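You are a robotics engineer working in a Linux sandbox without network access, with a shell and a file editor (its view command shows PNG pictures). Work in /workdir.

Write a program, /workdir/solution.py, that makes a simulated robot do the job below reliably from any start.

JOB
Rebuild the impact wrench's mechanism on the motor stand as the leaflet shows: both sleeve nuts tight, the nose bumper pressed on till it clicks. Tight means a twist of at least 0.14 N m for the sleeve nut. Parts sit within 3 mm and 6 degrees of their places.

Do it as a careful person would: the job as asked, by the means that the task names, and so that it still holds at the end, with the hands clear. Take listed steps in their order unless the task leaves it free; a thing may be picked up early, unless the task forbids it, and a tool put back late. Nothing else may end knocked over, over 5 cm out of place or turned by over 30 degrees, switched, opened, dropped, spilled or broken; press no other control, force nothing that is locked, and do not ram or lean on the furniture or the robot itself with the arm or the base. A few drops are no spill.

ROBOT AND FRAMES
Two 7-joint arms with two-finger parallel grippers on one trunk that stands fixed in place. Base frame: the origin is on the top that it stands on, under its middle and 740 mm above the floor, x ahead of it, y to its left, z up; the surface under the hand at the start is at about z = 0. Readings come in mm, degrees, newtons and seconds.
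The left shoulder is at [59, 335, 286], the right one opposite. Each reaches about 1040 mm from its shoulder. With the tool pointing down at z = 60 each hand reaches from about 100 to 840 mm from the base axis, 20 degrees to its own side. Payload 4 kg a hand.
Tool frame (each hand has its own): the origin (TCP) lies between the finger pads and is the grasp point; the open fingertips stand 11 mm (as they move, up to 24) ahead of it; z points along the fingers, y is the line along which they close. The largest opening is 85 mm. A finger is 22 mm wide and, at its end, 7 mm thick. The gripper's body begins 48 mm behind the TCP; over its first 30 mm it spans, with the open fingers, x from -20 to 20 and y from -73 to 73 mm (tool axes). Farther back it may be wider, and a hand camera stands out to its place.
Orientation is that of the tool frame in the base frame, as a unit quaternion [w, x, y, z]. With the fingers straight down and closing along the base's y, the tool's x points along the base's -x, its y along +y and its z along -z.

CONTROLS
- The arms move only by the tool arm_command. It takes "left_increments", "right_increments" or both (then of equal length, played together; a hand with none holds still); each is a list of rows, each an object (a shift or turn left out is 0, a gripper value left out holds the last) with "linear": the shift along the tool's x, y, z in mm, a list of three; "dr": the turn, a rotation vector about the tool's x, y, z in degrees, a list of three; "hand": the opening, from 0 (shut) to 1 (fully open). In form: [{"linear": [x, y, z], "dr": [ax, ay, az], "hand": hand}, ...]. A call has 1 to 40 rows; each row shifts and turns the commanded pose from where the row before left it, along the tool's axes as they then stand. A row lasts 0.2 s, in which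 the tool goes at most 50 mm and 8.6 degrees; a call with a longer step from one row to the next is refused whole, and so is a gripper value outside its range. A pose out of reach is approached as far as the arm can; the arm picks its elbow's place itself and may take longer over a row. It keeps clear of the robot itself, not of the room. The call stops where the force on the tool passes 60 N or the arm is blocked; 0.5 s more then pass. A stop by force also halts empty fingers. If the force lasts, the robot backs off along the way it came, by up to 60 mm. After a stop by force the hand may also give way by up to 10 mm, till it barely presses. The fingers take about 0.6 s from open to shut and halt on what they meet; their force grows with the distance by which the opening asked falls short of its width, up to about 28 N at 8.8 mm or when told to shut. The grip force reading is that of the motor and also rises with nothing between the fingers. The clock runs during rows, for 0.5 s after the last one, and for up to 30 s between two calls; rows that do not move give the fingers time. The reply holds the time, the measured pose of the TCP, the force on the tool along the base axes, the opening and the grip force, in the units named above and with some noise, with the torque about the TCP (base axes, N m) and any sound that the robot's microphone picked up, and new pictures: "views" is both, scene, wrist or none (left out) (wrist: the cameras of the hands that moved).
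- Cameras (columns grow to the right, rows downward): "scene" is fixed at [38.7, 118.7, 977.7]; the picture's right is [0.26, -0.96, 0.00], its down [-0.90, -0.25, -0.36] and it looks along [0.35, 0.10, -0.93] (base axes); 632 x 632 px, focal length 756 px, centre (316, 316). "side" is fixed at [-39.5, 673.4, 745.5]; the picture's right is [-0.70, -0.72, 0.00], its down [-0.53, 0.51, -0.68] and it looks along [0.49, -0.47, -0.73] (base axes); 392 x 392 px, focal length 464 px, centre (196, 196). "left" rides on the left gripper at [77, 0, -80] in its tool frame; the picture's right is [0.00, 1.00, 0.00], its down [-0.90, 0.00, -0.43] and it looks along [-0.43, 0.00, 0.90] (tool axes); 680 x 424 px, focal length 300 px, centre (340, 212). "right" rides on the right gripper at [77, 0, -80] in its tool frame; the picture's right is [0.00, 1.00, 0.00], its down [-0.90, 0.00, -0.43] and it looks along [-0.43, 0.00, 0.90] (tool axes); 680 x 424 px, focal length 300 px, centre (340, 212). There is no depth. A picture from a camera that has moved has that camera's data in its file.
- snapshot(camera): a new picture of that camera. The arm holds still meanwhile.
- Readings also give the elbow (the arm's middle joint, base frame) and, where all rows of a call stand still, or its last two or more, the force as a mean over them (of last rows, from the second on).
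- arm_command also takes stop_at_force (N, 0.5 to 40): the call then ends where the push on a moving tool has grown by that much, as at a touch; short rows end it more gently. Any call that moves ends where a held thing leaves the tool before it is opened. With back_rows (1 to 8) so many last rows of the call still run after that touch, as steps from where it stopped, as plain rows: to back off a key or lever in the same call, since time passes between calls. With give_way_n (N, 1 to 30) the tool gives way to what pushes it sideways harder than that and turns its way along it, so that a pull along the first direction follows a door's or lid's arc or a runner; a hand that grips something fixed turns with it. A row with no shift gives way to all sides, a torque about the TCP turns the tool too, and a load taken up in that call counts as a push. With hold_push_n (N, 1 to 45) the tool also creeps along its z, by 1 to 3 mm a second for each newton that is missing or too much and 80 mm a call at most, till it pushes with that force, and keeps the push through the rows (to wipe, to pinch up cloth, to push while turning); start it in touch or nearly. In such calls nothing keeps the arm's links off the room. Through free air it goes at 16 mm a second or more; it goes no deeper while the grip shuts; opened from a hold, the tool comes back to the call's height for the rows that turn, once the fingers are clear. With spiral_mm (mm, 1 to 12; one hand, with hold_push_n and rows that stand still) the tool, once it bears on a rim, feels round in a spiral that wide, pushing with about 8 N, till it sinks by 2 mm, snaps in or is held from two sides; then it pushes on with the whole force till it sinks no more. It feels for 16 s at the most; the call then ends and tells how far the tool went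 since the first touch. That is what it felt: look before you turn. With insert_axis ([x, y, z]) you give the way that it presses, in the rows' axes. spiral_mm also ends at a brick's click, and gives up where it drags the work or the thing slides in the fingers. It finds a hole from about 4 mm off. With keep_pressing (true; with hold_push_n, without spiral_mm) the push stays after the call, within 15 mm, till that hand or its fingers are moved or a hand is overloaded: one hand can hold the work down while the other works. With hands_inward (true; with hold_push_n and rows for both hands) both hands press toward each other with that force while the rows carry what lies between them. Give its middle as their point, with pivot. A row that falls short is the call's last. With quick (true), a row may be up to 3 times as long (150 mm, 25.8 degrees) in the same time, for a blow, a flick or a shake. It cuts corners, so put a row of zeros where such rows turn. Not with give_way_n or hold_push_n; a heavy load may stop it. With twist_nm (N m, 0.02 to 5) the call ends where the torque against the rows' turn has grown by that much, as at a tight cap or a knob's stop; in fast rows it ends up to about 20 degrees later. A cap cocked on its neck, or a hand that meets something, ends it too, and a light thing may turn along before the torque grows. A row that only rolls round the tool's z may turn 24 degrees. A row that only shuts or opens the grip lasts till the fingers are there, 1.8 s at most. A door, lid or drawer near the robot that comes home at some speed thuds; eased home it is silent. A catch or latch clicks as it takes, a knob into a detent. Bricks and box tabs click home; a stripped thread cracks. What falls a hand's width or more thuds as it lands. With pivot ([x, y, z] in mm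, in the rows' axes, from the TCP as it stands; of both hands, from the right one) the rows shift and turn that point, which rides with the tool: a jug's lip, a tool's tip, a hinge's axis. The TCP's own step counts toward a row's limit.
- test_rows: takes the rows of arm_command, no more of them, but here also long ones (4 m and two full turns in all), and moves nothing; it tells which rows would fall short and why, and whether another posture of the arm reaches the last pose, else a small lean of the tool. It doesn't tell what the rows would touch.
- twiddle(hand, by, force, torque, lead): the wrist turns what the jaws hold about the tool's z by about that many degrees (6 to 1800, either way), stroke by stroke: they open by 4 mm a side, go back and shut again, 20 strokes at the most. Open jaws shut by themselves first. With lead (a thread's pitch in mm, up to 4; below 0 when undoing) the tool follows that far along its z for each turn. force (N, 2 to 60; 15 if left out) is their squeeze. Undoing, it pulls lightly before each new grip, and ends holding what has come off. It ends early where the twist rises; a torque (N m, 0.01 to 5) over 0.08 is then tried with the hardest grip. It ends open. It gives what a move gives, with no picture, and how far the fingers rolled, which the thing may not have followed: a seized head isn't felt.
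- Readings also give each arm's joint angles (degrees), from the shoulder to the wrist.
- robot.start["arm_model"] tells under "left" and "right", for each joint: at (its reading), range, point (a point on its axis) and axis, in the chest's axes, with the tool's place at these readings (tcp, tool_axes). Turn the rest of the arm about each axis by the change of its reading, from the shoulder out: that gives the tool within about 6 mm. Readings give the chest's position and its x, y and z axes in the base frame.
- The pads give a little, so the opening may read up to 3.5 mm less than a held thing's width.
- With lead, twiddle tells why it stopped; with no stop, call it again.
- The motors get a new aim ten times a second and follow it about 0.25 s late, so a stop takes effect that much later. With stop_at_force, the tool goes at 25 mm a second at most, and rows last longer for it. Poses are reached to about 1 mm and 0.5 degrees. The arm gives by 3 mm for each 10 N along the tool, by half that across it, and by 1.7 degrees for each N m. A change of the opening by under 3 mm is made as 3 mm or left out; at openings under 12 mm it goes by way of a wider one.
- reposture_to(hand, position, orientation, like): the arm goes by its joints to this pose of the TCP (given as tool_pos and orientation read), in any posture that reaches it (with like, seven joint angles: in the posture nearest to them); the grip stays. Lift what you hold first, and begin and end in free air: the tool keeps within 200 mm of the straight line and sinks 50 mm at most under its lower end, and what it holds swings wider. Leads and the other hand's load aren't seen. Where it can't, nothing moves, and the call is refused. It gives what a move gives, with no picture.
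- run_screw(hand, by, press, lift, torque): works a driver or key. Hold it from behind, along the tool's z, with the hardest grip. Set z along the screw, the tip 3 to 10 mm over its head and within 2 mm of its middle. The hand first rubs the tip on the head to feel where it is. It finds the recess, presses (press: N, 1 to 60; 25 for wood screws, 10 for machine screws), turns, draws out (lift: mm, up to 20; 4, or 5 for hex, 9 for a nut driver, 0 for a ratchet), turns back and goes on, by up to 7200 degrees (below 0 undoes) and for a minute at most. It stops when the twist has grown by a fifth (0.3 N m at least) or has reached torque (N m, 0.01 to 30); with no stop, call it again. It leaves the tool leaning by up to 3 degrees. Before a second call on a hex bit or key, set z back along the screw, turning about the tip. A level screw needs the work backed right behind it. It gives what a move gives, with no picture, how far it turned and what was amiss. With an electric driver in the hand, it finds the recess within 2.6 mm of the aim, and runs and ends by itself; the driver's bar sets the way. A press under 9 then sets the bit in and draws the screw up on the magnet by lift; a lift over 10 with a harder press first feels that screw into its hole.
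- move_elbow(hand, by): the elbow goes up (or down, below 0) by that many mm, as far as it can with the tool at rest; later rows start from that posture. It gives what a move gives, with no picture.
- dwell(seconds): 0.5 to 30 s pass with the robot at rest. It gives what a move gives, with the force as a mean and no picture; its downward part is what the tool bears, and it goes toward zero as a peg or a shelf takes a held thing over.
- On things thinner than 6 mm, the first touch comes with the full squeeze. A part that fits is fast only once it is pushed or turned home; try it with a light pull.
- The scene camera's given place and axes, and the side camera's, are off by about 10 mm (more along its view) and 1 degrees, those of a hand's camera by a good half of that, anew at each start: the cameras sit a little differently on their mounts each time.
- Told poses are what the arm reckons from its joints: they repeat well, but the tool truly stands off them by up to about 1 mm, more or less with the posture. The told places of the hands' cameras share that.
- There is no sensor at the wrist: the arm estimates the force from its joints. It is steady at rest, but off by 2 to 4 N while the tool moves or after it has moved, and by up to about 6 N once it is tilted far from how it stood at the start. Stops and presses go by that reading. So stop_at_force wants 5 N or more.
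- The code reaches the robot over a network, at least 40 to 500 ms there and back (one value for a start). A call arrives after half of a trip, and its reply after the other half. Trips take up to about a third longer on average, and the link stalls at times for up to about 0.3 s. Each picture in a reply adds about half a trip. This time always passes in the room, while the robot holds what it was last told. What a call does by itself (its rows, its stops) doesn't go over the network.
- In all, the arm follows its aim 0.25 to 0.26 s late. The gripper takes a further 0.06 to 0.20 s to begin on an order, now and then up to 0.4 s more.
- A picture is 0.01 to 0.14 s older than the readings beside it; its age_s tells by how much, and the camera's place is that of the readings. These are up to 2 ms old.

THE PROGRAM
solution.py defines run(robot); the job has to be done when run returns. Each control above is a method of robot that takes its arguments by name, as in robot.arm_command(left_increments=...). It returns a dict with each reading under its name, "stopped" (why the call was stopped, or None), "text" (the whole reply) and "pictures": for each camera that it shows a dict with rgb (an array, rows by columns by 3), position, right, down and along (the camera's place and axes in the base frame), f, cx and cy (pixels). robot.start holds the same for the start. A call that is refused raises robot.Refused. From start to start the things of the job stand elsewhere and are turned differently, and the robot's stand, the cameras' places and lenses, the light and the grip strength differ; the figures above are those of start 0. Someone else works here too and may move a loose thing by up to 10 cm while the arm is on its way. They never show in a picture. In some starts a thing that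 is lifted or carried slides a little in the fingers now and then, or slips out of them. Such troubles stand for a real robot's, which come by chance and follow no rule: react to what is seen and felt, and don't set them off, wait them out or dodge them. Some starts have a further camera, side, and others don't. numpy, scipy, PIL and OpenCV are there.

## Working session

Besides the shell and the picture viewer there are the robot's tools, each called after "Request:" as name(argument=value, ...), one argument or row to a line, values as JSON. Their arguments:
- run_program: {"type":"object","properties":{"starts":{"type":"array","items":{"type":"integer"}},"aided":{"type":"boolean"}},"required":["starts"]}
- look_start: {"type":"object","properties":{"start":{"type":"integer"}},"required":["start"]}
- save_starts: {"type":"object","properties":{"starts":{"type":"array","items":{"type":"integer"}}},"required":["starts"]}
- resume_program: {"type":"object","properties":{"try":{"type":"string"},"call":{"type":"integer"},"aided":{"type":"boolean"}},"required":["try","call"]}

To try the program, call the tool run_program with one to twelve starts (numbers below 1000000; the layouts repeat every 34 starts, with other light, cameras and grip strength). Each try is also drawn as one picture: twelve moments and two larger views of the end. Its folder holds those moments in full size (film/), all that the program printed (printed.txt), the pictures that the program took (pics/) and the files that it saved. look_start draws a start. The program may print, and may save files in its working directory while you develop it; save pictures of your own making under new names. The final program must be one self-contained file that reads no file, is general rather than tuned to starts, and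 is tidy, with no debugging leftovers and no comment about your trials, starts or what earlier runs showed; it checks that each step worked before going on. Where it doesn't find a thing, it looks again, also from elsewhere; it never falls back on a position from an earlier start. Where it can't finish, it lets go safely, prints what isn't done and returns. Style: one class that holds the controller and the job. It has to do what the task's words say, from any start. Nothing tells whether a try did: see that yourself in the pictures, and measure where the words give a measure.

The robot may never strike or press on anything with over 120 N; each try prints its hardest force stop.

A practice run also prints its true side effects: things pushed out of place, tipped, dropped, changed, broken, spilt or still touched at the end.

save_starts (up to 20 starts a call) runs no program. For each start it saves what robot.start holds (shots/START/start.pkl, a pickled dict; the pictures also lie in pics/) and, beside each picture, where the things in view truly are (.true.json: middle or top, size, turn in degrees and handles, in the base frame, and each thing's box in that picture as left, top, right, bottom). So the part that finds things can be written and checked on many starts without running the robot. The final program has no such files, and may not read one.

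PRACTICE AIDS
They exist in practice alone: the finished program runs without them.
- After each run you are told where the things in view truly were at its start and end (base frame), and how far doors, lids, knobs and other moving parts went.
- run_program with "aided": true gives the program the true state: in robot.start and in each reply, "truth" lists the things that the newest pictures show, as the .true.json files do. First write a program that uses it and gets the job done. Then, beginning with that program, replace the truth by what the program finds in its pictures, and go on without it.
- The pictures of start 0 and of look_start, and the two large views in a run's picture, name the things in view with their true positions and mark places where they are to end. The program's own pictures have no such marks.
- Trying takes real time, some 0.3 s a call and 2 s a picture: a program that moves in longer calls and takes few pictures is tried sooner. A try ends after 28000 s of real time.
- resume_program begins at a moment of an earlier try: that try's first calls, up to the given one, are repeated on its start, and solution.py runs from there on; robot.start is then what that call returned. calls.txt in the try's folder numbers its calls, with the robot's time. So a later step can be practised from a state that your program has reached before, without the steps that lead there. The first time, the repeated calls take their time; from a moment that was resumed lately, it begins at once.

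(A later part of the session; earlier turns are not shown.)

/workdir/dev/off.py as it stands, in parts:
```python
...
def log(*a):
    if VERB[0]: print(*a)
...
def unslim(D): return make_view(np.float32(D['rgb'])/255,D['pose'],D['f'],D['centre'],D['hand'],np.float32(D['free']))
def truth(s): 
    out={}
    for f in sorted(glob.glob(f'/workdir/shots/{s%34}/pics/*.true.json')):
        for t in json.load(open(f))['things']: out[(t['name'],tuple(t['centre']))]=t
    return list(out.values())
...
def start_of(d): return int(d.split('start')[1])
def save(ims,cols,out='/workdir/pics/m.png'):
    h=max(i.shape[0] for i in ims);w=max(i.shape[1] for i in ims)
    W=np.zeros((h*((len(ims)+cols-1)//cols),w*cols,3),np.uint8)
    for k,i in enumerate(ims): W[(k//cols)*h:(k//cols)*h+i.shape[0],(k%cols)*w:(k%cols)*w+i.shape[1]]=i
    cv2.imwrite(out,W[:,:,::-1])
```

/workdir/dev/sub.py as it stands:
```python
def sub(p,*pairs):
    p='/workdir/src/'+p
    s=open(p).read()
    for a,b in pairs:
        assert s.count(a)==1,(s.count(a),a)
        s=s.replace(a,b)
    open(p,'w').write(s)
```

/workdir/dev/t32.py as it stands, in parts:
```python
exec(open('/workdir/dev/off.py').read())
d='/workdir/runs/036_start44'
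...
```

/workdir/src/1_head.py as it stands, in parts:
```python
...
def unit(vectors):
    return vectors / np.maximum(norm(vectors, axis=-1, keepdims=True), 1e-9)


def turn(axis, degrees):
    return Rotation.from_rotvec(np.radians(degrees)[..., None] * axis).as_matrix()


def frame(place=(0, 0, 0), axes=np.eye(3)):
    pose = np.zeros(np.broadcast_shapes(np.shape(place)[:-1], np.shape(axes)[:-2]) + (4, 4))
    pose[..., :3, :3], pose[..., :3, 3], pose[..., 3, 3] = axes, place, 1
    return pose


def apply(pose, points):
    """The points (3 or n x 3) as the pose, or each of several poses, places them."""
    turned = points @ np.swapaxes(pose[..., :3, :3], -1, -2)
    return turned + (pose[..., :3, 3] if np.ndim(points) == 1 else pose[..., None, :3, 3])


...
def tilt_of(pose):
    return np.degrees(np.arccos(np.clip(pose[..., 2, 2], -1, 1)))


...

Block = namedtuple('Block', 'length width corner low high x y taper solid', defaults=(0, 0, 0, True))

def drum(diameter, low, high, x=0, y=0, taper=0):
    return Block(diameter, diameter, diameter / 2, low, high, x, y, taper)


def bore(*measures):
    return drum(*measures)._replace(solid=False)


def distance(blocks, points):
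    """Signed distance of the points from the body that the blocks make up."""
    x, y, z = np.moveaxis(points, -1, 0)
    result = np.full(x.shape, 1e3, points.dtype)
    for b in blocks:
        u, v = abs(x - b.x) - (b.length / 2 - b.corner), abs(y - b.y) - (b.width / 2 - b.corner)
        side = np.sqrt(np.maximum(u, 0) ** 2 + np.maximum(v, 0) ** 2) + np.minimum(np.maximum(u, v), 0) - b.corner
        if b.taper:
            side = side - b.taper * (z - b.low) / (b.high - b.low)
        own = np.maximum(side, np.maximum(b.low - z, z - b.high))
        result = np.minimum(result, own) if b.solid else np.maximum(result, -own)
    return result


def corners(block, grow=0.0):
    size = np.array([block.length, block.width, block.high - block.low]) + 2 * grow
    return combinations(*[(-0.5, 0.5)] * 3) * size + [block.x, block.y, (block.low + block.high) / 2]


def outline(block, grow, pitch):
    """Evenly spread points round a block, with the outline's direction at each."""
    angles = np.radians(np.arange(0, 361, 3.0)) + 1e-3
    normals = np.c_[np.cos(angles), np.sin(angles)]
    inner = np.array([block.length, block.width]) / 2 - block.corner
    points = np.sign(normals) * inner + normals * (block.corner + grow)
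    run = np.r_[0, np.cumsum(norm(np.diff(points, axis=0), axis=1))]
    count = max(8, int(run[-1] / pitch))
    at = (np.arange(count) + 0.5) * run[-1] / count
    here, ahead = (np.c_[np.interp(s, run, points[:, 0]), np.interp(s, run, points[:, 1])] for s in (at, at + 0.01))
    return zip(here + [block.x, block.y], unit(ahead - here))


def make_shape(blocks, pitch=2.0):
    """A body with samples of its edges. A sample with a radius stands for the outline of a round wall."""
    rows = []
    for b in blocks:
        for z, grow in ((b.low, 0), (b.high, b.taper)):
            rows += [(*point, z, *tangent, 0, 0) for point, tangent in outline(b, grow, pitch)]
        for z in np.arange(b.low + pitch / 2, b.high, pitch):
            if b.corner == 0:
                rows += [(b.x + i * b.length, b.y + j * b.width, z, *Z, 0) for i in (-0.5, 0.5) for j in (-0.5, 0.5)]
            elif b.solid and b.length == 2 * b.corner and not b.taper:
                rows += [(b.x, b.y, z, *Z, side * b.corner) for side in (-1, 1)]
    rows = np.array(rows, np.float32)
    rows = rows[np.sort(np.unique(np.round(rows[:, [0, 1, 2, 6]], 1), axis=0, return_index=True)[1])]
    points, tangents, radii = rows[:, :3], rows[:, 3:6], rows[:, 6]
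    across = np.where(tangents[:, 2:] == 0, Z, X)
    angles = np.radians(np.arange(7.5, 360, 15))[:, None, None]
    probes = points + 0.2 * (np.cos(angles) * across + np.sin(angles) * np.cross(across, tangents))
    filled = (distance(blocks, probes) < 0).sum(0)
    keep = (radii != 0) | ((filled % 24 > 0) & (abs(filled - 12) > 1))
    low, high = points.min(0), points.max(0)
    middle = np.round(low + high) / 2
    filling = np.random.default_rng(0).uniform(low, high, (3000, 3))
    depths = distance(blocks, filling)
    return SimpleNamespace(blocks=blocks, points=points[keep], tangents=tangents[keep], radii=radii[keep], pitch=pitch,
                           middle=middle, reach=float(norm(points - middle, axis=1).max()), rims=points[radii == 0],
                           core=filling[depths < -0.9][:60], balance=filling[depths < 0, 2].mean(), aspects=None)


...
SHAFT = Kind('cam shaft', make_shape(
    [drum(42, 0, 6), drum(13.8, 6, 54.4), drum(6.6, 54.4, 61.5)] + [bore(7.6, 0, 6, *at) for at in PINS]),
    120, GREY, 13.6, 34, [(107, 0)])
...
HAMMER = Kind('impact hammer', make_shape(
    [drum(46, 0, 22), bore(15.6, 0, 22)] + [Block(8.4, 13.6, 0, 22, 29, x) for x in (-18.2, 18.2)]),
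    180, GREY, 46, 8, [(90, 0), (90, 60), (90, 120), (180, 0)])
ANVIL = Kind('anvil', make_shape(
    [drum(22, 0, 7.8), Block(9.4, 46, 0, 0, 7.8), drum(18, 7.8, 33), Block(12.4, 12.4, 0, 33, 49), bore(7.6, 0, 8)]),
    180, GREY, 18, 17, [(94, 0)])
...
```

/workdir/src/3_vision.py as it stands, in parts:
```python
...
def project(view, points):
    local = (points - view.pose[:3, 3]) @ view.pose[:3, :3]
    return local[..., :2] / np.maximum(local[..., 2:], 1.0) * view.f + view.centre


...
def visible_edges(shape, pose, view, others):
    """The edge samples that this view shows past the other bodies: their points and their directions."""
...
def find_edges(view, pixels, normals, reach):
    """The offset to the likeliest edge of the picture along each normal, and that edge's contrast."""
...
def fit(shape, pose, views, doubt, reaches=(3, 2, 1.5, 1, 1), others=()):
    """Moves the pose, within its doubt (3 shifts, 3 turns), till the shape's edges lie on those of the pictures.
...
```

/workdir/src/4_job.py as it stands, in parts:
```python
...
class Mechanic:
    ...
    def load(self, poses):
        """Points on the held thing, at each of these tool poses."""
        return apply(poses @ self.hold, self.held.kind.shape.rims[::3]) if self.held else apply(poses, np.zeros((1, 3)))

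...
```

Request:
run_program(
  starts=[70,73,76,77,80,82],
)

```text
start 70: the program ran to its end; ended at 1320 s after 544 calls; force stops 0; side effects: none; picture: runs/038_start70/film.png
truly, at the start (base frame, mm): motor stand middle [381.0, -36.0, 57.0], turned -90.0 degrees; sun gear middle [131.0, 153.0, 6.0], turned -12.0 degrees; planet gear middle [260.0, 185.0, 18.0], turned -147.0 degrees; planet gear middle [305.0, 302.0, 18.0], turned 21.0 degrees; planet gear middle [296.0, 24.0, 18.0], turned -132.0 degrees; ring gear middle [487.0, 0.0, 18.0], turned 175.0 degrees; cam shaft middle [334.0, 203.0, 43.0], turned 149.0 degrees; spring seat middle [241.0, 133.0, 19.0], turned -135.0 degrees; hammer spring middle [489.0, -117.0, 23.0], turned -41.0 degrees; impact hammer middle [341.0, 122.0, 26.0], turned 73.0 degrees; square drive anvil middle [299.0, -382.0, 37.0], turned -128.0 degrees; bronze bushing middle [155.0, -197.0, 6.0], turned 21.0 degrees; hammer case middle [466.0, -229.0, 60.0], turned -90.0 degrees; sleeve nut middle [358.0, -176.0, 55.0], turned -90.0 degrees; sleeve nut middle [358.0, -246.0, 55.0], turned -90.0 degrees; nose bumper middle [282.0, -86.0, 19.0], turned 128.0 degrees
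truly, at the end (base frame, mm): motor stand middle [381.0, -36.0, 57.0], turned -90.0 degrees; planet gear middle [374.0, -24.0, 88.0], turned 25.0 degrees; planet gear middle [374.0, -49.0, 88.0], turned -9.0 degrees; planet gear middle [396.0, -37.0, 88.0], turned -43.0 degrees; ring gear middle [382.0, -37.0, 88.0], turned 85.0 degrees; cam shaft middle [381.0, -37.0, 125.0], turned 150.0 degrees; spring seat middle [382.0, -37.0, 106.0], turned -36.0 degrees; hammer spring middle [382.0, -38.0, 115.0], turned 113.0 degrees; impact hammer middle [382.0, -37.0, 140.0], turned -90.0 degrees; square drive anvil middle [382.0, -37.0, 172.0], turned -89.0 degrees; bronze bushing middle [382.0, -37.0, 161.0], turned 145.0 degrees; hammer case middle [381.0, -37.0, 130.0], turned 90.0 degrees; sleeve nut middle [381.0, 10.0, 131.0], turned 35.0 degrees; sleeve nut middle [381.0, -82.0, 131.0], turned -78.0 degrees; nose bumper middle [381.0, -37.0, 173.0], turned -98.0 degrees
planet gear: the fingers closed on something else
Done.

start 73: the program ran to its end; ended at 1373 s after 503 calls; force stops 0; side effects: none; picture: runs/038_start73/film.png
truly, at the start (base frame, mm): motor stand middle [420.0, 47.0, 57.0], turned 28.0 degrees; sun gear middle [151.0, 312.0, 6.0], turned -111.0 degrees; planet gear middle [190.0, 249.0, 6.0], turned -97.0 degrees; planet gear middle [231.0, 236.0, 18.0], turned -4.0 degrees; planet gear middle [314.0, 236.0, 18.0], turned -171.0 degrees; ring gear middle [375.0, 228.0, 18.0], turned 60.0 degrees; cam shaft middle [358.0, 299.0, 43.0], turned -90.0 degrees; spring seat middle [346.0, 369.0, 19.0], turned 28.0 degrees; hammer spring middle [477.0, 204.0, 23.0], turned -63.0 degrees; impact hammer middle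 [493.0, 302.0, 26.0], turned 86.0 degrees; square drive anvil middle [310.0, -135.0, 37.0], turned -128.0 degrees; bronze bushing middle [325.0, -303.0, 13.0], turned -180.0 degrees; hammer case middle [446.0, -126.0, 60.0], turned -90.0 degrees; sleeve nut middle [358.0, -76.0, 55.0], turned -90.0 degrees; sleeve nut middle [358.0, -146.0, 55.0], turned -90.0 degrees; nose bumper middle [148.0, 12.0, 7.0], turned 87.0 degrees
truly, at the end (base frame, mm): motor stand middle [420.0, 47.0, 57.0], turned 28.0 degrees; planet gear middle [435.0, 47.0, 88.0], turned 34.0 degrees; planet gear middle [413.0, 35.0, 88.0], turned 145.0 degrees; planet gear middle [413.0, 60.0, 88.0], turned -41.0 degrees; ring gear middle [420.0, 47.0, 88.0], turned 138.0 degrees; cam shaft middle [420.0, 48.0, 125.0], turned -92.0 degrees; spring seat middle [420.0, 48.0, 106.0], turned -9.0 degrees; hammer spring middle [421.0, 47.0, 115.0], turned 149.0 degrees; impact hammer middle [421.0, 48.0, 140.0], turned 27.0 degrees; square drive anvil middle [420.0, 48.0, 172.0], turned 28.0 degrees; bronze bushing middle [420.0, 48.0, 161.0], turned -89.0 degrees; hammer case middle [420.0, 48.0, 130.0], turned -152.0 degrees; sleeve nut middle [379.0, 25.0, 131.0], turned -107.0 degrees; sleeve nut middle [460.0, 69.0, 131.0], turned -53.0 degrees; nose bumper middle [420.0, 48.0, 173.0], turned 12.0 degrees
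planet gear: the fingers closed on something else
Done.

start 76: the program ran to its end; ended at 1129 s after 464 calls; force stops 0; side effects: none; picture: runs/038_start76/film.png
truly, at the start (base frame, mm): motor stand middle [406.0, 43.0, 57.0], turned -71.0 degrees; sun gear middle [303.0, 397.0, 18.0], turned -149.0 degrees; planet gear middle [117.0, 247.0, 6.0], turned -59.0 degrees; planet gear middle [267.0, 137.0, 18.0], turned -153.0 degrees; planet gear middle [199.0, 247.0, 6.0], turned -74.0 degrees; ring gear middle [335.0, 182.0, 18.0], turned 140.0 degrees; cam shaft middle [358.0, 299.0, 43.0], turned -90.0 degrees; spring seat middle [268.0, 338.0, 19.0], turned 161.0 degrees; hammer spring middle [452.0, 186.0, 23.0], turned -143.0 degrees; impact hammer middle [451.0, 299.0, 26.0], turned -90.0 degrees; square drive anvil middle [195.0, -75.0, 25.0], turned 32.0 degrees; bronze bushing middle [234.0, -139.0, 18.0], turned 139.0 degrees; hammer case middle [443.0, -100.0, 60.0], turned -2.0 degrees; sleeve nut middle [358.0, -76.0, 55.0], turned -90.0 degrees; sleeve nut middle [358.0, -146.0, 55.0], turned -90.0 degrees; nose bumper middle [122.0, -194.0, 7.0], turned 149.0 degrees
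truly, at the end (base frame, mm): motor stand middle [406.0, 43.0, 57.0], turned -71.0 degrees; sun gear middle [406.0, 43.0, 88.0], turned 80.0 degrees; planet gear middle [403.0, 29.0, 88.0], turned -151.0 degrees; planet gear middle [420.0, 48.0, 88.0], turned -122.0 degrees; planet gear middle [395.0, 52.0, 88.0], turned -125.0 degrees; ring gear middle [407.0, 42.0, 88.0], turned -115.0 degrees; cam shaft middle [407.0, 43.0, 125.0], turned 169.0 degrees; spring seat middle [407.0, 43.0, 106.0], turned 45.0 degrees; hammer spring middle [406.0, 43.0, 115.0], turned -120.0 degrees; impact hammer middle [407.0, 43.0, 140.0], turned -75.0 degrees; square drive anvil middle [406.0, 43.0, 172.0], turned 109.0 degrees; bronze bushing middle [407.0, 43.0, 161.0], turned -11.0 degrees; hammer case middle [406.0, 42.0, 130.0], turned 109.0 degrees; sleeve nut middle [391.0, 86.0, 131.0], turned 24.0 degrees; sleeve nut middle [421.0, -1.0, 131.0], turned -120.0 degrees; nose bumper middle [406.0, 42.0, 173.0], turned 86.0 degrees
Done.

start 77: the program ran to its end; ended at 1250 s after 546 calls; force stops 0; side effects: none; picture: runs/038_start77/film.png
truly, at the start (base frame, mm): motor stand middle [381.0, -36.0, 57.0], turned -90.0 degrees; sun gear middle [213.0, 126.0, 6.0], turned 112.0 degrees; planet gear middle [375.0, 243.0, 18.0], turned 112.0 degrees; planet gear middle [327.0, 304.0, 18.0], turned 127.0 degrees; planet gear middle [255.0, 236.0, 18.0], turned -123.0 degrees; ring gear middle [350.0, 83.0, 18.0], turned 96.0 degrees; cam shaft middle [330.0, 192.0, 43.0], turned -122.0 degrees; spring seat middle [161.0, 152.0, 7.0], turned 85.0 degrees; hammer spring middle [484.0, -105.0, 23.0], turned 36.0 degrees; impact hammer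 middle [464.0, 141.0, 26.0], turned -42.0 degrees; square drive anvil middle [355.0, -366.0, 37.0], turned 24.0 degrees; bronze bushing middle [303.0, -389.0, 18.0], turned 66.0 degrees; hammer case middle [446.0, -226.0, 60.0], turned -90.0 degrees; sleeve nut middle [358.0, -176.0, 55.0], turned -90.0 degrees; sleeve nut middle [358.0, -246.0, 55.0], turned -90.0 degrees; nose bumper middle [123.0, -108.0, 7.0], turned 117.0 degrees
truly, at the end (base frame, mm): motor stand middle [381.0, -36.0, 57.0], turned -90.0 degrees; sun gear middle [381.0, -36.0, 88.0], turned 15.0 degrees; planet gear middle [396.0, -36.0, 88.0], turned 27.0 degrees; planet gear middle [374.0, -49.0, 88.0], turned -68.0 degrees; planet gear middle [374.0, -24.0, 88.0], turned 76.0 degrees; ring gear middle [382.0, -36.0, 88.0], turned 45.0 degrees; cam shaft middle [382.0, -36.0, 125.0], turned 150.0 degrees; spring seat middle [382.0, -36.0, 106.0], turned -177.0 degrees; hammer spring middle [381.0, -36.0, 115.0], turned 15.0 degrees; impact hammer middle [382.0, -36.0, 140.0], turned -89.0 degrees; square drive anvil middle [381.0, -36.0, 172.0], turned 90.0 degrees; bronze bushing middle [381.0, -37.0, 161.0], turned 10.0 degrees; hammer case middle [381.0, -36.0, 130.0], turned 90.0 degrees; sleeve nut middle [381.0, 10.0, 131.0], turned 162.0 degrees; sleeve nut middle [381.0, -82.0, 131.0], turned -88.0 degrees; nose bumper middle [381.0, -36.0, 173.0], turned -176.0 degrees
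sun gear: the fingers met something on their way down
bronze bushing: it slid in the fingers
bronze bushing: it slipped out of the fingers
sleeve nut: it slipped out of the fingers
nose bumper: it slipped out of the fingers
Done.

start 80: the program ran to its end; ended at 1194 s after 509 calls; force stops 0; side effects: none; picture: runs/038_start80/film.png
truly, at the start (base frame, mm): motor stand middle [334.0, 149.0, 57.0], turned 97.0 degrees; sun gear middle [264.0, 340.0, 18.0], turned -177.0 degrees; planet gear middle [336.0, 545.0, 6.0], turned -12.0 degrees; planet gear middle [314.0, 393.0, 18.0], turned -36.0 degrees; planet gear middle [217.0, 359.0, 8.0], turned 107.0 degrees; ring gear middle [489.0, 197.0, 18.0], turned -4.0 degrees; cam shaft middle [359.0, 312.0, 43.0], turned -64.0 degrees; spring seat middle [383.0, 475.0, 19.0], turned 8.0 degrees; hammer spring middle [457.0, 269.0, 23.0], turned -119.0 degrees; impact hammer middle [375.0, 388.0, 26.0], turned 149.0 degrees; square drive anvil middle [199.0, 44.0, 25.0], turned -14.0 degrees; bronze bushing middle [233.0, -119.0, 18.0], turned 171.0 degrees; hammer case middle [475.0, -23.0, 60.0], turned 79.0 degrees; sleeve nut middle [358.0, 24.0, 55.0], turned -90.0 degrees; sleeve nut middle [358.0, -46.0, 55.0], turned -90.0 degrees; nose bumper middle [262.0, 20.0, 19.0], turned -93.0 degrees
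truly, at the end (base frame, mm): motor stand middle [334.0, 149.0, 57.0], turned 97.0 degrees; sun gear middle [334.0, 149.0, 88.0], turned -99.0 degrees; planet gear middle [343.0, 137.0, 88.0], turned -177.0 degrees; planet gear middle [320.0, 147.0, 88.0], turned -119.0 degrees; planet gear middle [340.0, 163.0, 88.0], turned -117.0 degrees; ring gear middle [335.0, 150.0, 88.0], turned 49.0 degrees; cam shaft middle [335.0, 150.0, 125.0], turned 97.0 degrees; spring seat middle [335.0, 150.0, 106.0], turned -124.0 degrees; hammer spring middle [335.0, 151.0, 115.0], turned 147.0 degrees; impact hammer middle [335.0, 150.0, 140.0], turned 98.0 degrees; square drive anvil middle [335.0, 149.0, 172.0], turned 98.0 degrees; bronze bushing middle [335.0, 149.0, 161.0], turned -8.0 degrees; hammer case middle [334.0, 149.0, 130.0], turned 97.0 degrees; sleeve nut middle [340.0, 104.0, 131.0], turned 163.0 degrees; sleeve nut middle [328.0, 195.0, 131.0], turned -145.0 degrees; nose bumper middle [334.0, 149.0, 173.0], turned -73.0 degrees
planet gear: the fingers closed on something else
Done.

start 82: the program ran to its end; ended at 1210 s after 539 calls; force stops 0; side effects: none; picture: runs/038_start82/film.png
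truly, at the start (base frame, mm): motor stand middle [347.0, 144.0, 57.0], turned -162.0 degrees; sun gear middle [270.0, 376.0, 18.0], turned 109.0 degrees; planet gear middle [306.0, 436.0, 18.0], turned -15.0 degrees; planet gear middle [166.0, 332.0, 6.0], turned -132.0 degrees; planet gear middle [244.0, 429.0, 18.0], turned 23.0 degrees; ring gear middle [481.0, 221.0, 18.0], turned 4.0 degrees; cam shaft middle [333.0, 384.0, 43.0], turned 140.0 degrees; spring seat middle [339.0, 505.0, 19.0], turned -179.0 degrees; hammer spring middle [410.0, 332.0, 23.0], turned 36.0 degrees; impact hammer middle [334.0, 269.0, 26.0], turned -58.0 degrees; square drive anvil middle [177.0, 0.0, 10.0], turned 64.0 degrees; bronze bushing middle [179.0, 79.0, 6.0], turned 169.0 degrees; hammer case middle [446.0, -26.0, 60.0], turned -90.0 degrees; sleeve nut middle [358.0, 24.0, 55.0], turned -90.0 degrees; sleeve nut middle [358.0, -46.0, 55.0], turned -90.0 degrees; nose bumper middle [353.0, -135.0, 19.0], turned 139.0 degrees
truly, at the end (base frame, mm): motor stand middle [347.0, 144.0, 57.0], turned -162.0 degrees; planet gear middle [356.0, 155.0, 88.0], turned 124.0 degrees; planet gear middle [352.0, 130.0, 88.0], turned -53.0 degrees; planet gear middle [333.0, 147.0, 88.0], turned -78.0 degrees; ring gear middle [347.0, 143.0, 88.0], turned -123.0 degrees; cam shaft middle [347.0, 144.0, 125.0], turned -42.0 degrees; spring seat middle [347.0, 143.0, 106.0], turned -2.0 degrees; hammer spring middle [347.0, 144.0, 115.0], turned 26.0 degrees; impact hammer middle [347.0, 144.0, 140.0], turned -162.0 degrees; square drive anvil middle [347.0, 144.0, 172.0], turned -162.0 degrees; bronze bushing middle [347.0, 144.0, 161.0], turned -165.0 degrees; hammer case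 middle [347.0, 144.0, 130.0], turned -161.0 degrees; sleeve nut middle [391.0, 158.0, 131.0], turned -98.0 degrees; sleeve nut middle [303.0, 130.0, 131.0], turned 84.0 degrees; nose bumper middle [347.0, 144.0, 173.0], turned -127.0 degrees
Done.
```

```bash
cd /workdir && ls runs/038_start76 | grep -v "\.pk$"; ls runs/038_start76/film | head -30 | tr '\n' ' '; for r in 038_start76 036_start37 037_start112 035_start61 035_start58 037_start97 038_start77 038_start82; do echo "== $r"; awk '/===== impact/{f=1} /===== anvil/{f=0} f' runs/$r/log.txt | grep "^sight\|^in hand\|^placing\|^on stand\|^stand\|pic" | sed 's/  */ /g' | tr '\n' ';' | cut -c1-700; echo; done
```

```text
calls.txt
film
film.png
log.txt
pics
printed.txt
solution.py
00_0s.png 01_42s.png 02_67s.png 03_138s.png 04_176s.png 05_249s.png 06_312s.png 07_432s.png 08_532s.png 09_796s.png 10_1004s.png 11_1129s.png == 038_start76
plan impact hammer left True pitch 0 pick 0 w 46 58 merit 18.3;sight impact hammer [ 0.65 -0.64 0.01 0. 0. -0.01] 0.82 0.83 0.15; pic 067_sight;in hand [-0.47 0.12 -0. -0. -0. -1.59] 0.25; pic 068_hand;placing 180 9.5;in hand [-0.03 -0.04 -0. -0. -0. 0.13] 0.24; pic 069_hand;stand [ 0.16 0.13 -0. -0. 0. -0.12] 0.59; pic 070_stand;in hand [ 0.05 -0.03 -0. -0. -0. -0.09] 0.25; pic 071_hand;stand [-0.12 0.04 -0. -0. 0. 0.02] 0.54; pic 072_stand;on stand [(-0.5, 0.54), (21.6, 0.16), (28.7, 0.11)]; pic 073_sits;

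== 036_start37
plan impact hammer left True pitch 0 pick 0 w 46 58 merit 18.1;sight impact hammer [-0.44 0.44 0.02 -0. -0. 0.29] 0.82 0.82; pic 077_sight;in hand [ 0.31 -0.06 -0. 0. 0. 0.85] 0.25; pic 078_hand;placing 0 9.3;in hand [-0.07 0.02 -0. 0. -0. 0.27] 0.21; pic 079_hand;stand [-0.08 -0.47 -0. 0. -0. 0. ] 0.59; pic 080_stand;in hand [ 0.02 0.01 -0. 0. -0. 0.01] 0.21; pic 081_hand;stand [-0.2 -0.02 -0. 0. -0. 0.01] 0.57; pic 082_stand;on stand [(-0.6, 0.47), (21.7, 0.11), (28.6, 0.1)]; pic 083_sits;

== 037_start112
plan impact hammer left True pitch 0 pick 0 w 46 58 merit 18.6;sight impact hammer [ 0.27 -0.14 0. 0. 0. -2.31] 0.83 0.83 0.15; pic 062_sight;in hand [ 0.19 0.04 -0. -0. -0. 1.14] 0.23; pic 063_hand;placing 180 9.3;in hand [-0.04 -0.03 -0. -0. -0. 0. ] 0.22; pic 064_hand;stand [ 0.24 -0.28 -0. -0. -0. -0.03] 0.68; pic 065_stand;in hand [-0.05 -0.02 -0. -0. -0. 0.09] 0.23; pic 066_hand;stand [-0.04 -0.01 -0. -0. -0. -0.05] 0.67; pic 067_stand;on stand [(0.6, 0.65), (22.1, 0.23), (28.7, 0.17)]; pic 068_sits;

== 035_start61
plan impact hammer left True pitch 0 pick 0 w 46 58 merit 18.6;sight impact hammer [ 0.55 -0.39 0.02 0. 0. -1.35] 0.84 0.81; pic 070_sight;in hand [ 0.61 0.07 -0. 0. -0. 0.52] 0.17; pic 071_hand;placing 180 9.8;in hand [-0.08 0.03 -0. -0. 0. 0.62] 0.17; pic 072_hand;stand [ 0.21 -0.08 -0. -0. -0. -0.04] 0.46; pic 073_stand;in hand [ 0.02 -0.01 -0. -0. 0. 0.27] 0.17; pic 074_hand;stand [-0. 0.24 -0. 0. 0. 0.03] 0.42; pic 075_stand;on stand [(0.5, 0.56), (21.9, 0.21), (28.8, 0.1)]; pic 076_sits;

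== 035_start58
plan impact hammer left True pitch 0 pick 0 w 46 58 merit 18.4;sight impact hammer [ 0.2 -0.76 0.02 -0. 0. 0.55] 0.83 0.79; pic 064_sight;in hand [ 0.04 0.02 -0. 0. -0. 1.92] 0.28; pic 065_hand;placing 180 9.6;in hand [-0.05 0.05 -0. -0. -0. 0.32] 0.24; pic 066_hand;stand [-0.16 0.08 -0. -0. -0. 0.01] 0.67; pic 067_stand;in hand [ 0. -0.01 -0. -0. -0. 0. ] 0.24; pic 068_hand;stand [ 0.2 -0.07 -0. 0. -0.01 0.04] 0.63; pic 069_stand;on stand [(0.6, 0.66), (22.0, 0.18), (29.2, 0.17)]; pic 070_sits;

== 037_start97
plan impact hammer left True pitch 0 pick 0 w 46 58 merit 17.8;sight impact hammer [ 0.15 0.09 0.02 -0. -0. -7.04] 0.77 0.83 0.15; pic 075_sight;in hand [ 0.91 0.01 0. 0. 0. -0.07] 0.25; pic 076_hand;placing 0 9.4;in hand [ 0.03 0. -0. 0. 0. 0.16] 0.23; pic 077_hand;stand [-0.19 -0.32 -0. 0. 0. -0.03] 0.65; pic 078_stand;in hand [ 0.01 -0.02 -0. 0. 0. 0.01] 0.23; pic 079_hand;stand [ 0.03 -0.06 -0. 0. 0. -0.03] 0.63; pic 080_stand;on stand [(0.4, 0.55), (21.9, 0.16), (29.3, 0.13)]; pic 081_sits;

== 038_start77
plan impact hammer left True pitch 0 pick 0 w 46 58 merit 18.6;sight impact hammer [ 0.54 -0.56 0.02 -0. 0. -0.52] 0.86 0.84 0.15; pic 069_sight;in hand [-0.9 0.04 -0. -0. 0. 0.84] 0.27; pic 070_hand;placing 180 8.9;in hand [0.42 0.05 0. 0. 0. 0.26] 0.23; pic 071_hand;stand [-0.37 -0.64 -0. -0. 0. 0.1 ] 0.56; pic 072_stand;in hand [0.04 0.01 0. 0. 0. 0.06] 0.24; pic 073_hand;stand [ 0.31 0.2 -0. -0. 0. -0.01] 0.52; pic 074_stand;on stand [(-0.3, 0.52), (21.9, 0.16), (29.0, 0.11)]; pic 075_sits;

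== 038_start82
plan impact hammer left True pitch 0 pick 0 w 46 58 merit 17.4;sight impact hammer [ 0.63 -0.08 0.02 -0. -0. -0.1 ] 0.86 0.86 0.15; pic 067_sight;in hand [ 0.12 0.03 -0. -0. -0. -0.47] 0.24; pic 068_hand;placing 180 10.0;in hand [-0.01 -0.15 -0. -0. -0. -0.38] 0.21; pic 069_hand;stand [-0.18 0.24 -0. -0. 0. 0.1 ] 0.66; pic 070_stand;in hand [ 0.02 -0.05 -0. -0. -0. -0.1 ] 0.23; pic 071_hand;stand [-0.01 -0.03 -0. -0. 0. -0.03] 0.63; pic 072_stand;on stand [(-0.1, 0.56), (21.6, 0.2), (28.9, 0.16)]; pic 073_sits;
```

```bash
cd /workdir && cat > dev/t34.py <<'E'
exec(open('/workdir/dev/off.py').read())
ims=[]
for r,ns in (('038_start76',(67,68,71,73)),('036_start37',(77,78,81,83)),('037_start97',(75,76,79,81))):
    for n in ns:
        f=glob.glob(f'/workdir/runs/{r}/{n:03d}_*.pk')[0]; D=pickle.load(open(f,'rb')); im=D['view']['rgb']; E=np.vstack(D['edges'])
        c=(E.min(0)+E.max(0))/2; h=max((E.max(0)-E.min(0)).max()/2*1.15,30); s=340/2/h; M=np.array([[s,0,170-s*c[0]],[0,s,170-s*c[1]]])
        im=np.uint8(255*np.clip(cv2.warpAffine(im,M,(340,340),flags=cv2.INTER_CUBIC)/255.*1.5,0,1)**.55)
        for u in E@M[:,:2].T+M[:,2]: cv2.circle(im,(int(round(u[0])),int(round(u[1]))),1,(0,255,0),-1)
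        cv2.putText(im,f[-22:-3],(3,14),0,.45,(255,255,0),1); ims.append(im)
save(ims,4)
E
python3 dev/t34.py
```

```text
(no output)
```

View /workdir/pics/m.png

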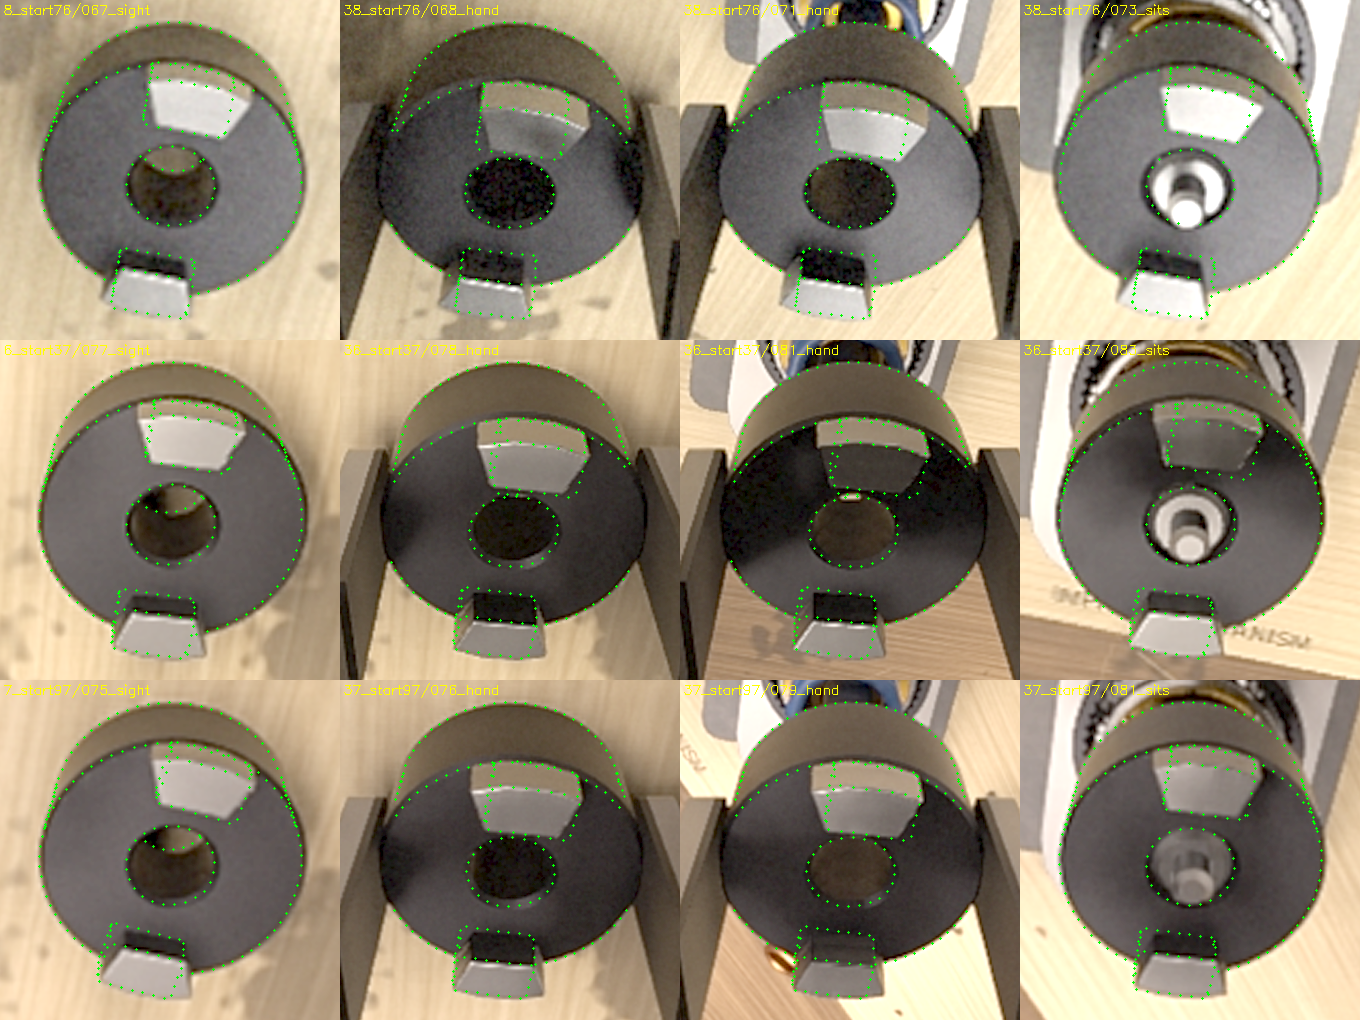

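```bash
cd /workdir && python3 - <<'E'
exec(open('/workdir/dev/sub.py').read())
sub('1_head.py',
("Block = namedtuple('Block', 'length width corner low high x y taper solid', defaults=(0, 0, 0, True))",
 "# A prism with rounded corners. taper: how far its sides stand out at the top; flare: how they spread along its length.\nBlock = namedtuple('Block', 'length width corner low high x y taper solid flare', defaults=(0, 0, 0, True, 0))"),
("""        side = np.sqrt(np.maximum(u, 0)""","""        if b.flare:
            v = v - b.flare * np.clip(x - b.x, -b.length / 2, b.length / 2)
        side = np.sqrt(np.maximum(u, 0)"""),
("""    run = np.r_[0, np.cumsum""","""    points[:, 1] += np.sign(points[:, 1]) * block.flare * points[:, 0]
    run = np.r_[0, np.cumsum"""),
("""                rows += [(b.x + i * b.length, b.y + j * b.width, z, *Z, 0) for i in (-0.5, 0.5) for j in (-0.5, 0.5)]""",
"""                rows += [(b.x + along, b.y + side * (b.width / 2 + b.flare * along), z, *Z, 0)
                         for along in (-b.length / 2, b.length / 2) for side in (-1, 1)]"""))
E
python3 build.py
cat > dev/t35.py <<'E'
exec(open('/workdir/dev/off.py').read())
import re
data=[]
for d in sorted(glob.glob('/workdir/runs/03[5-8]*'))[::2]:
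    t=open(d+'/log.txt').read(); t=t[t.index('===== impact'):t.index('===== anvil')]
    for n in re.findall(r'pic (\d+_(?:sight|hand|sits))',t)[-5:]:
        D=pickle.load(open(f'{d}/{n}.pk','rb'))
        if n.endswith('hand') and data and data[-1][2]==(d,'hand'): continue
        data.append((unslim(D['view']),D['poses'][0],(d,n[4:])))
def shape(p):
    L,W,x,fl,h=p
    return make_shape([drum(46,0,22),bore(15.6,0,22)]+[Block(L,W,0,22,h,s*x,flare=s*fl) for s in(-1,1)])
def resid(p):
    S=shape(p); out=[]
    for v,pose,_ in data:
        q=max((fit(S,pose@frame(axes=turn(Z,a)),[v],[1,1,.3,.1,.1,5],(2,1.5,1)) for a in(-4.,4.)),key=lambda e:e[1])[0]
        loc,tan=visible_edges(S,q,v,()); k=loc[:,2]>p[4]-.1; loc,tan=loc[k],tan[k]
        px=project(v,apply(q,loc)); nrm=unit(project(v,apply(q,loc+.1*tan))-px)[:,::-1]*[1,-1]
        off,c=find_edges(v,px,nrm,2)
        side=abs(tan[:,0])>.5; o=np.where(side[:,None],np.sign(loc[:,1:2])*Y,(np.sign(loc[:,0])*np.sign(abs(loc[:,0])-p[2]))[:,None]*X)
        g=((project(v,apply(q,loc+.1*o))-px)*nrm).sum(1)*10
        near=np.sign(loc[:,0])==np.sign(apply(inverse(q),v.pose[:3,3])[0])
        out+=[(s,abs(l[0]),n,a/b) for s,l,n,a,b,cc in zip(side,loc,near,off,g,c) if cc>.03]
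    return np.array(out,float)
for p in [eval(a) for a in sys.argv[1:]]:
    R=resid(p); print(p,len(data))
    for x in np.unique(R[R[:,0]>0,1].round()): 
        k=(R[:,0]>0)&(R[:,1].round()==x); print('  side at',x,k.sum(),np.median(R[k,3]).round(2))
    for n in(0,1):
      for x in np.unique(R[R[:,0]==0,1].round()):
        k=(R[:,0]==0)&(R[:,1].round()==x)&(R[:,2]==n); print('  end at',x,'near',n,k.sum(),np.median(R[k,3]).round(2))
E
python3 dev/t35.py "(7.6,14.4,17.8,.38,29)"
```

```text
dev 1720 lines
(7.6, 14.4, 17.8, 0.38, 29) 30
  side at 15.0 57 -0.28
  side at 16.0 58 -0.2
  side at 17.0 58 -0.22
  side at 18.0 55 -0.13
  side at 19.0 55 -0.06
  side at 20.0 51 -0.01
  side at 21.0 91 -0.06
  end at 14.0 near 0 176 -0.55
  end at 22.0 near 0 186 0.88
  end at 14.0 near 1 166 -0.24
  end at 22.0 near 1 185 0.44
```

```bash
cd /workdir && python3 dev/t35.py "(7.8,14.4,18.3,.41,29)" "(7.8,14.4,18.3,.41,29.4)"
```

```text
(7.8, 14.4, 18.3, 0.41, 29) 30
  side at 14.0 29 -0.23
  side at 15.0 85 -0.05
  side at 16.0 29 -0.01
  side at 17.0 85 -0.07
  side at 18.0 55 -0.06
  side at 19.0 54 -0.02
  side at 20.0 51 -0.02
  side at 21.0 49 -0.02
  side at 22.0 13 0.02
  end at 14.0 near 0 149 -0.24
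  end at 22.0 near 0 206 0.38
  end at 14.0 near 1 141 0.03
  end at 22.0 near 1 203 0.12
(7.8, 14.4, 18.3, 0.41, 29.4) 30
  side at 14.0 29 0.04
  side at 15.0 86 -0.03
  side at 16.0 29 0.11
  side at 17.0 86 -0.07
  side at 18.0 54 0.01
  side at 19.0 54 -0.06
  side at 20.0 51 0.02
  side at 21.0 48 -0.07
  side at 22.0 12 -0.22
  end at 14.0 near 0 150 -0.04
  end at 22.0 near 0 205 0.23
  end at 14.0 near 1 143 -0.01
  end at 22.0 near 1 201 0.09
```

```bash
cd /workdir && python3 - <<'E'
exec(open('/workdir/dev/sub.py').read())
sub('1_head.py',("[Block(8.4, 13.6, 0, 22, 29, x) for x in (-18.2, 18.2)]","[Block(7.9, 14.4, 0, 22, 29.4, 18.3 * side, flare=0.41 * side) for side in (-1, 1)]"))
E
python3 build.py; cat > dev/t36.py <<'E'
exec(open('/workdir/dev/off.py').read())
import re
yaw=lambda p:np.degrees(np.arctan2(p[1,0],p[0,0]))
for kind,a,b in((HAMMER,'===== impact','===== anvil'),(ANVIL,'===== anvil','===== bronze'),(SHAFT,'===== cam','===== spring seat')):
  out=[]
  for d in sorted(glob.glob('/workdir/runs/03[5-8]*')):
    t=open(d+'/log.txt').read()
    if b not in t: continue
    t=t[t.index(a):t.index(b)]
    n=re.findall(r'pic (\d+_sight)',t)[0]; D=pickle.load(open(f'{d}/{n}.pk','rb')); v=unslim(D['view']); p=D['poses'][0]
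    T=[x for x in truth(start_of(d)) if kind.name in x['name']][0]
    if tilt_of(p)>2: continue
    e=lambda q:round((yaw(q)-T['yaw']+kind.period/2)%kind.period-kind.period/2,1)
    out.append([e(p)]+[e(fit(kind.shape,p@frame(axes=turn(Z,s)),[v],[3,3,.2,.05,.05,8],(3,2,1.5,1,1))[0]) for s in(-4.,4.)])
  print(kind.name); print(np.array(out).T)
E
python3 dev/t36.py
```

```text
dev 1720 lines
impact hammer
[[-2.2 -2.8  0.8 -0.1 -3.2 -2.2 -2.1 -2.1 -2.6 -3.4  1.6 -1.5 -4.1  0.4  0.9  2.6 -3.2 -0.4 -1. ]
 [-0.1 -2.5  0.2 -0.2 -1.6 -0.8 -0.6 -1.5 -0.2 -0.2 -1.4 -0.3 -1.3 -0.8 -0.  -0.1 -1.4 -0.7  0.6]
 [ 0.3 -0.1  0.5  0.2 -0.1 -0.4  0.   0.3 -0.   0.1  0.5 -0.1 -0.1  0.7  0.2  0.3 -0.7 -0.3  1. ]]
anvil
[[-0.3 -0.1 -0.1 -0.4  0.1 -0.7 -0.  -0.4  0.1  0.1 -0.   1.7]
 [-0.8 -0.4 -0.1 -1.1  0.  -0.7 -0.1 -0.5 -0.  -0.2 -0.5  0.7]
 [ 0.3 -0.   0.2  0.3  0.4 -0.6  0.1 -0.3  0.4  0.2  0.7  2.3]]
cam shaft
[[ 0.5  0.3  0.9 -0.4 -0.1 -0.6  0.2  1.6  0.6  0.6 -0.3 -0.2 -0.2 -1.1  1.8 -0.4  0.2  0.1  0.8 -0.5]
 [-1.9 -0.2 -0.1 -1.5 -0.7 -1.2 -0.1 -1.2 -1.1  0.1 -1.3 -1.1 -1.7 -2.4 -1.2 -1.6 -0.4 -0.3 -0.9 -1.8]
 [ 2.   1.   1.6  1.6  0.9  0.3  0.5  3.2  2.   1.1  0.6  1.   0.3  1.4  3.5  0.5  1.   0.6  1.5  0.1]]
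```

```bash
cd /workdir && python3 - <<'E'
exec(open('/workdir/dev/sub.py').read())
sub('4_job.py',("the fingers closed on something else","the fingers did not close on it"))
E
python3 build.py; rm -rf src_e; cp -r src src_e
```

```text
dev 1720 lines
```

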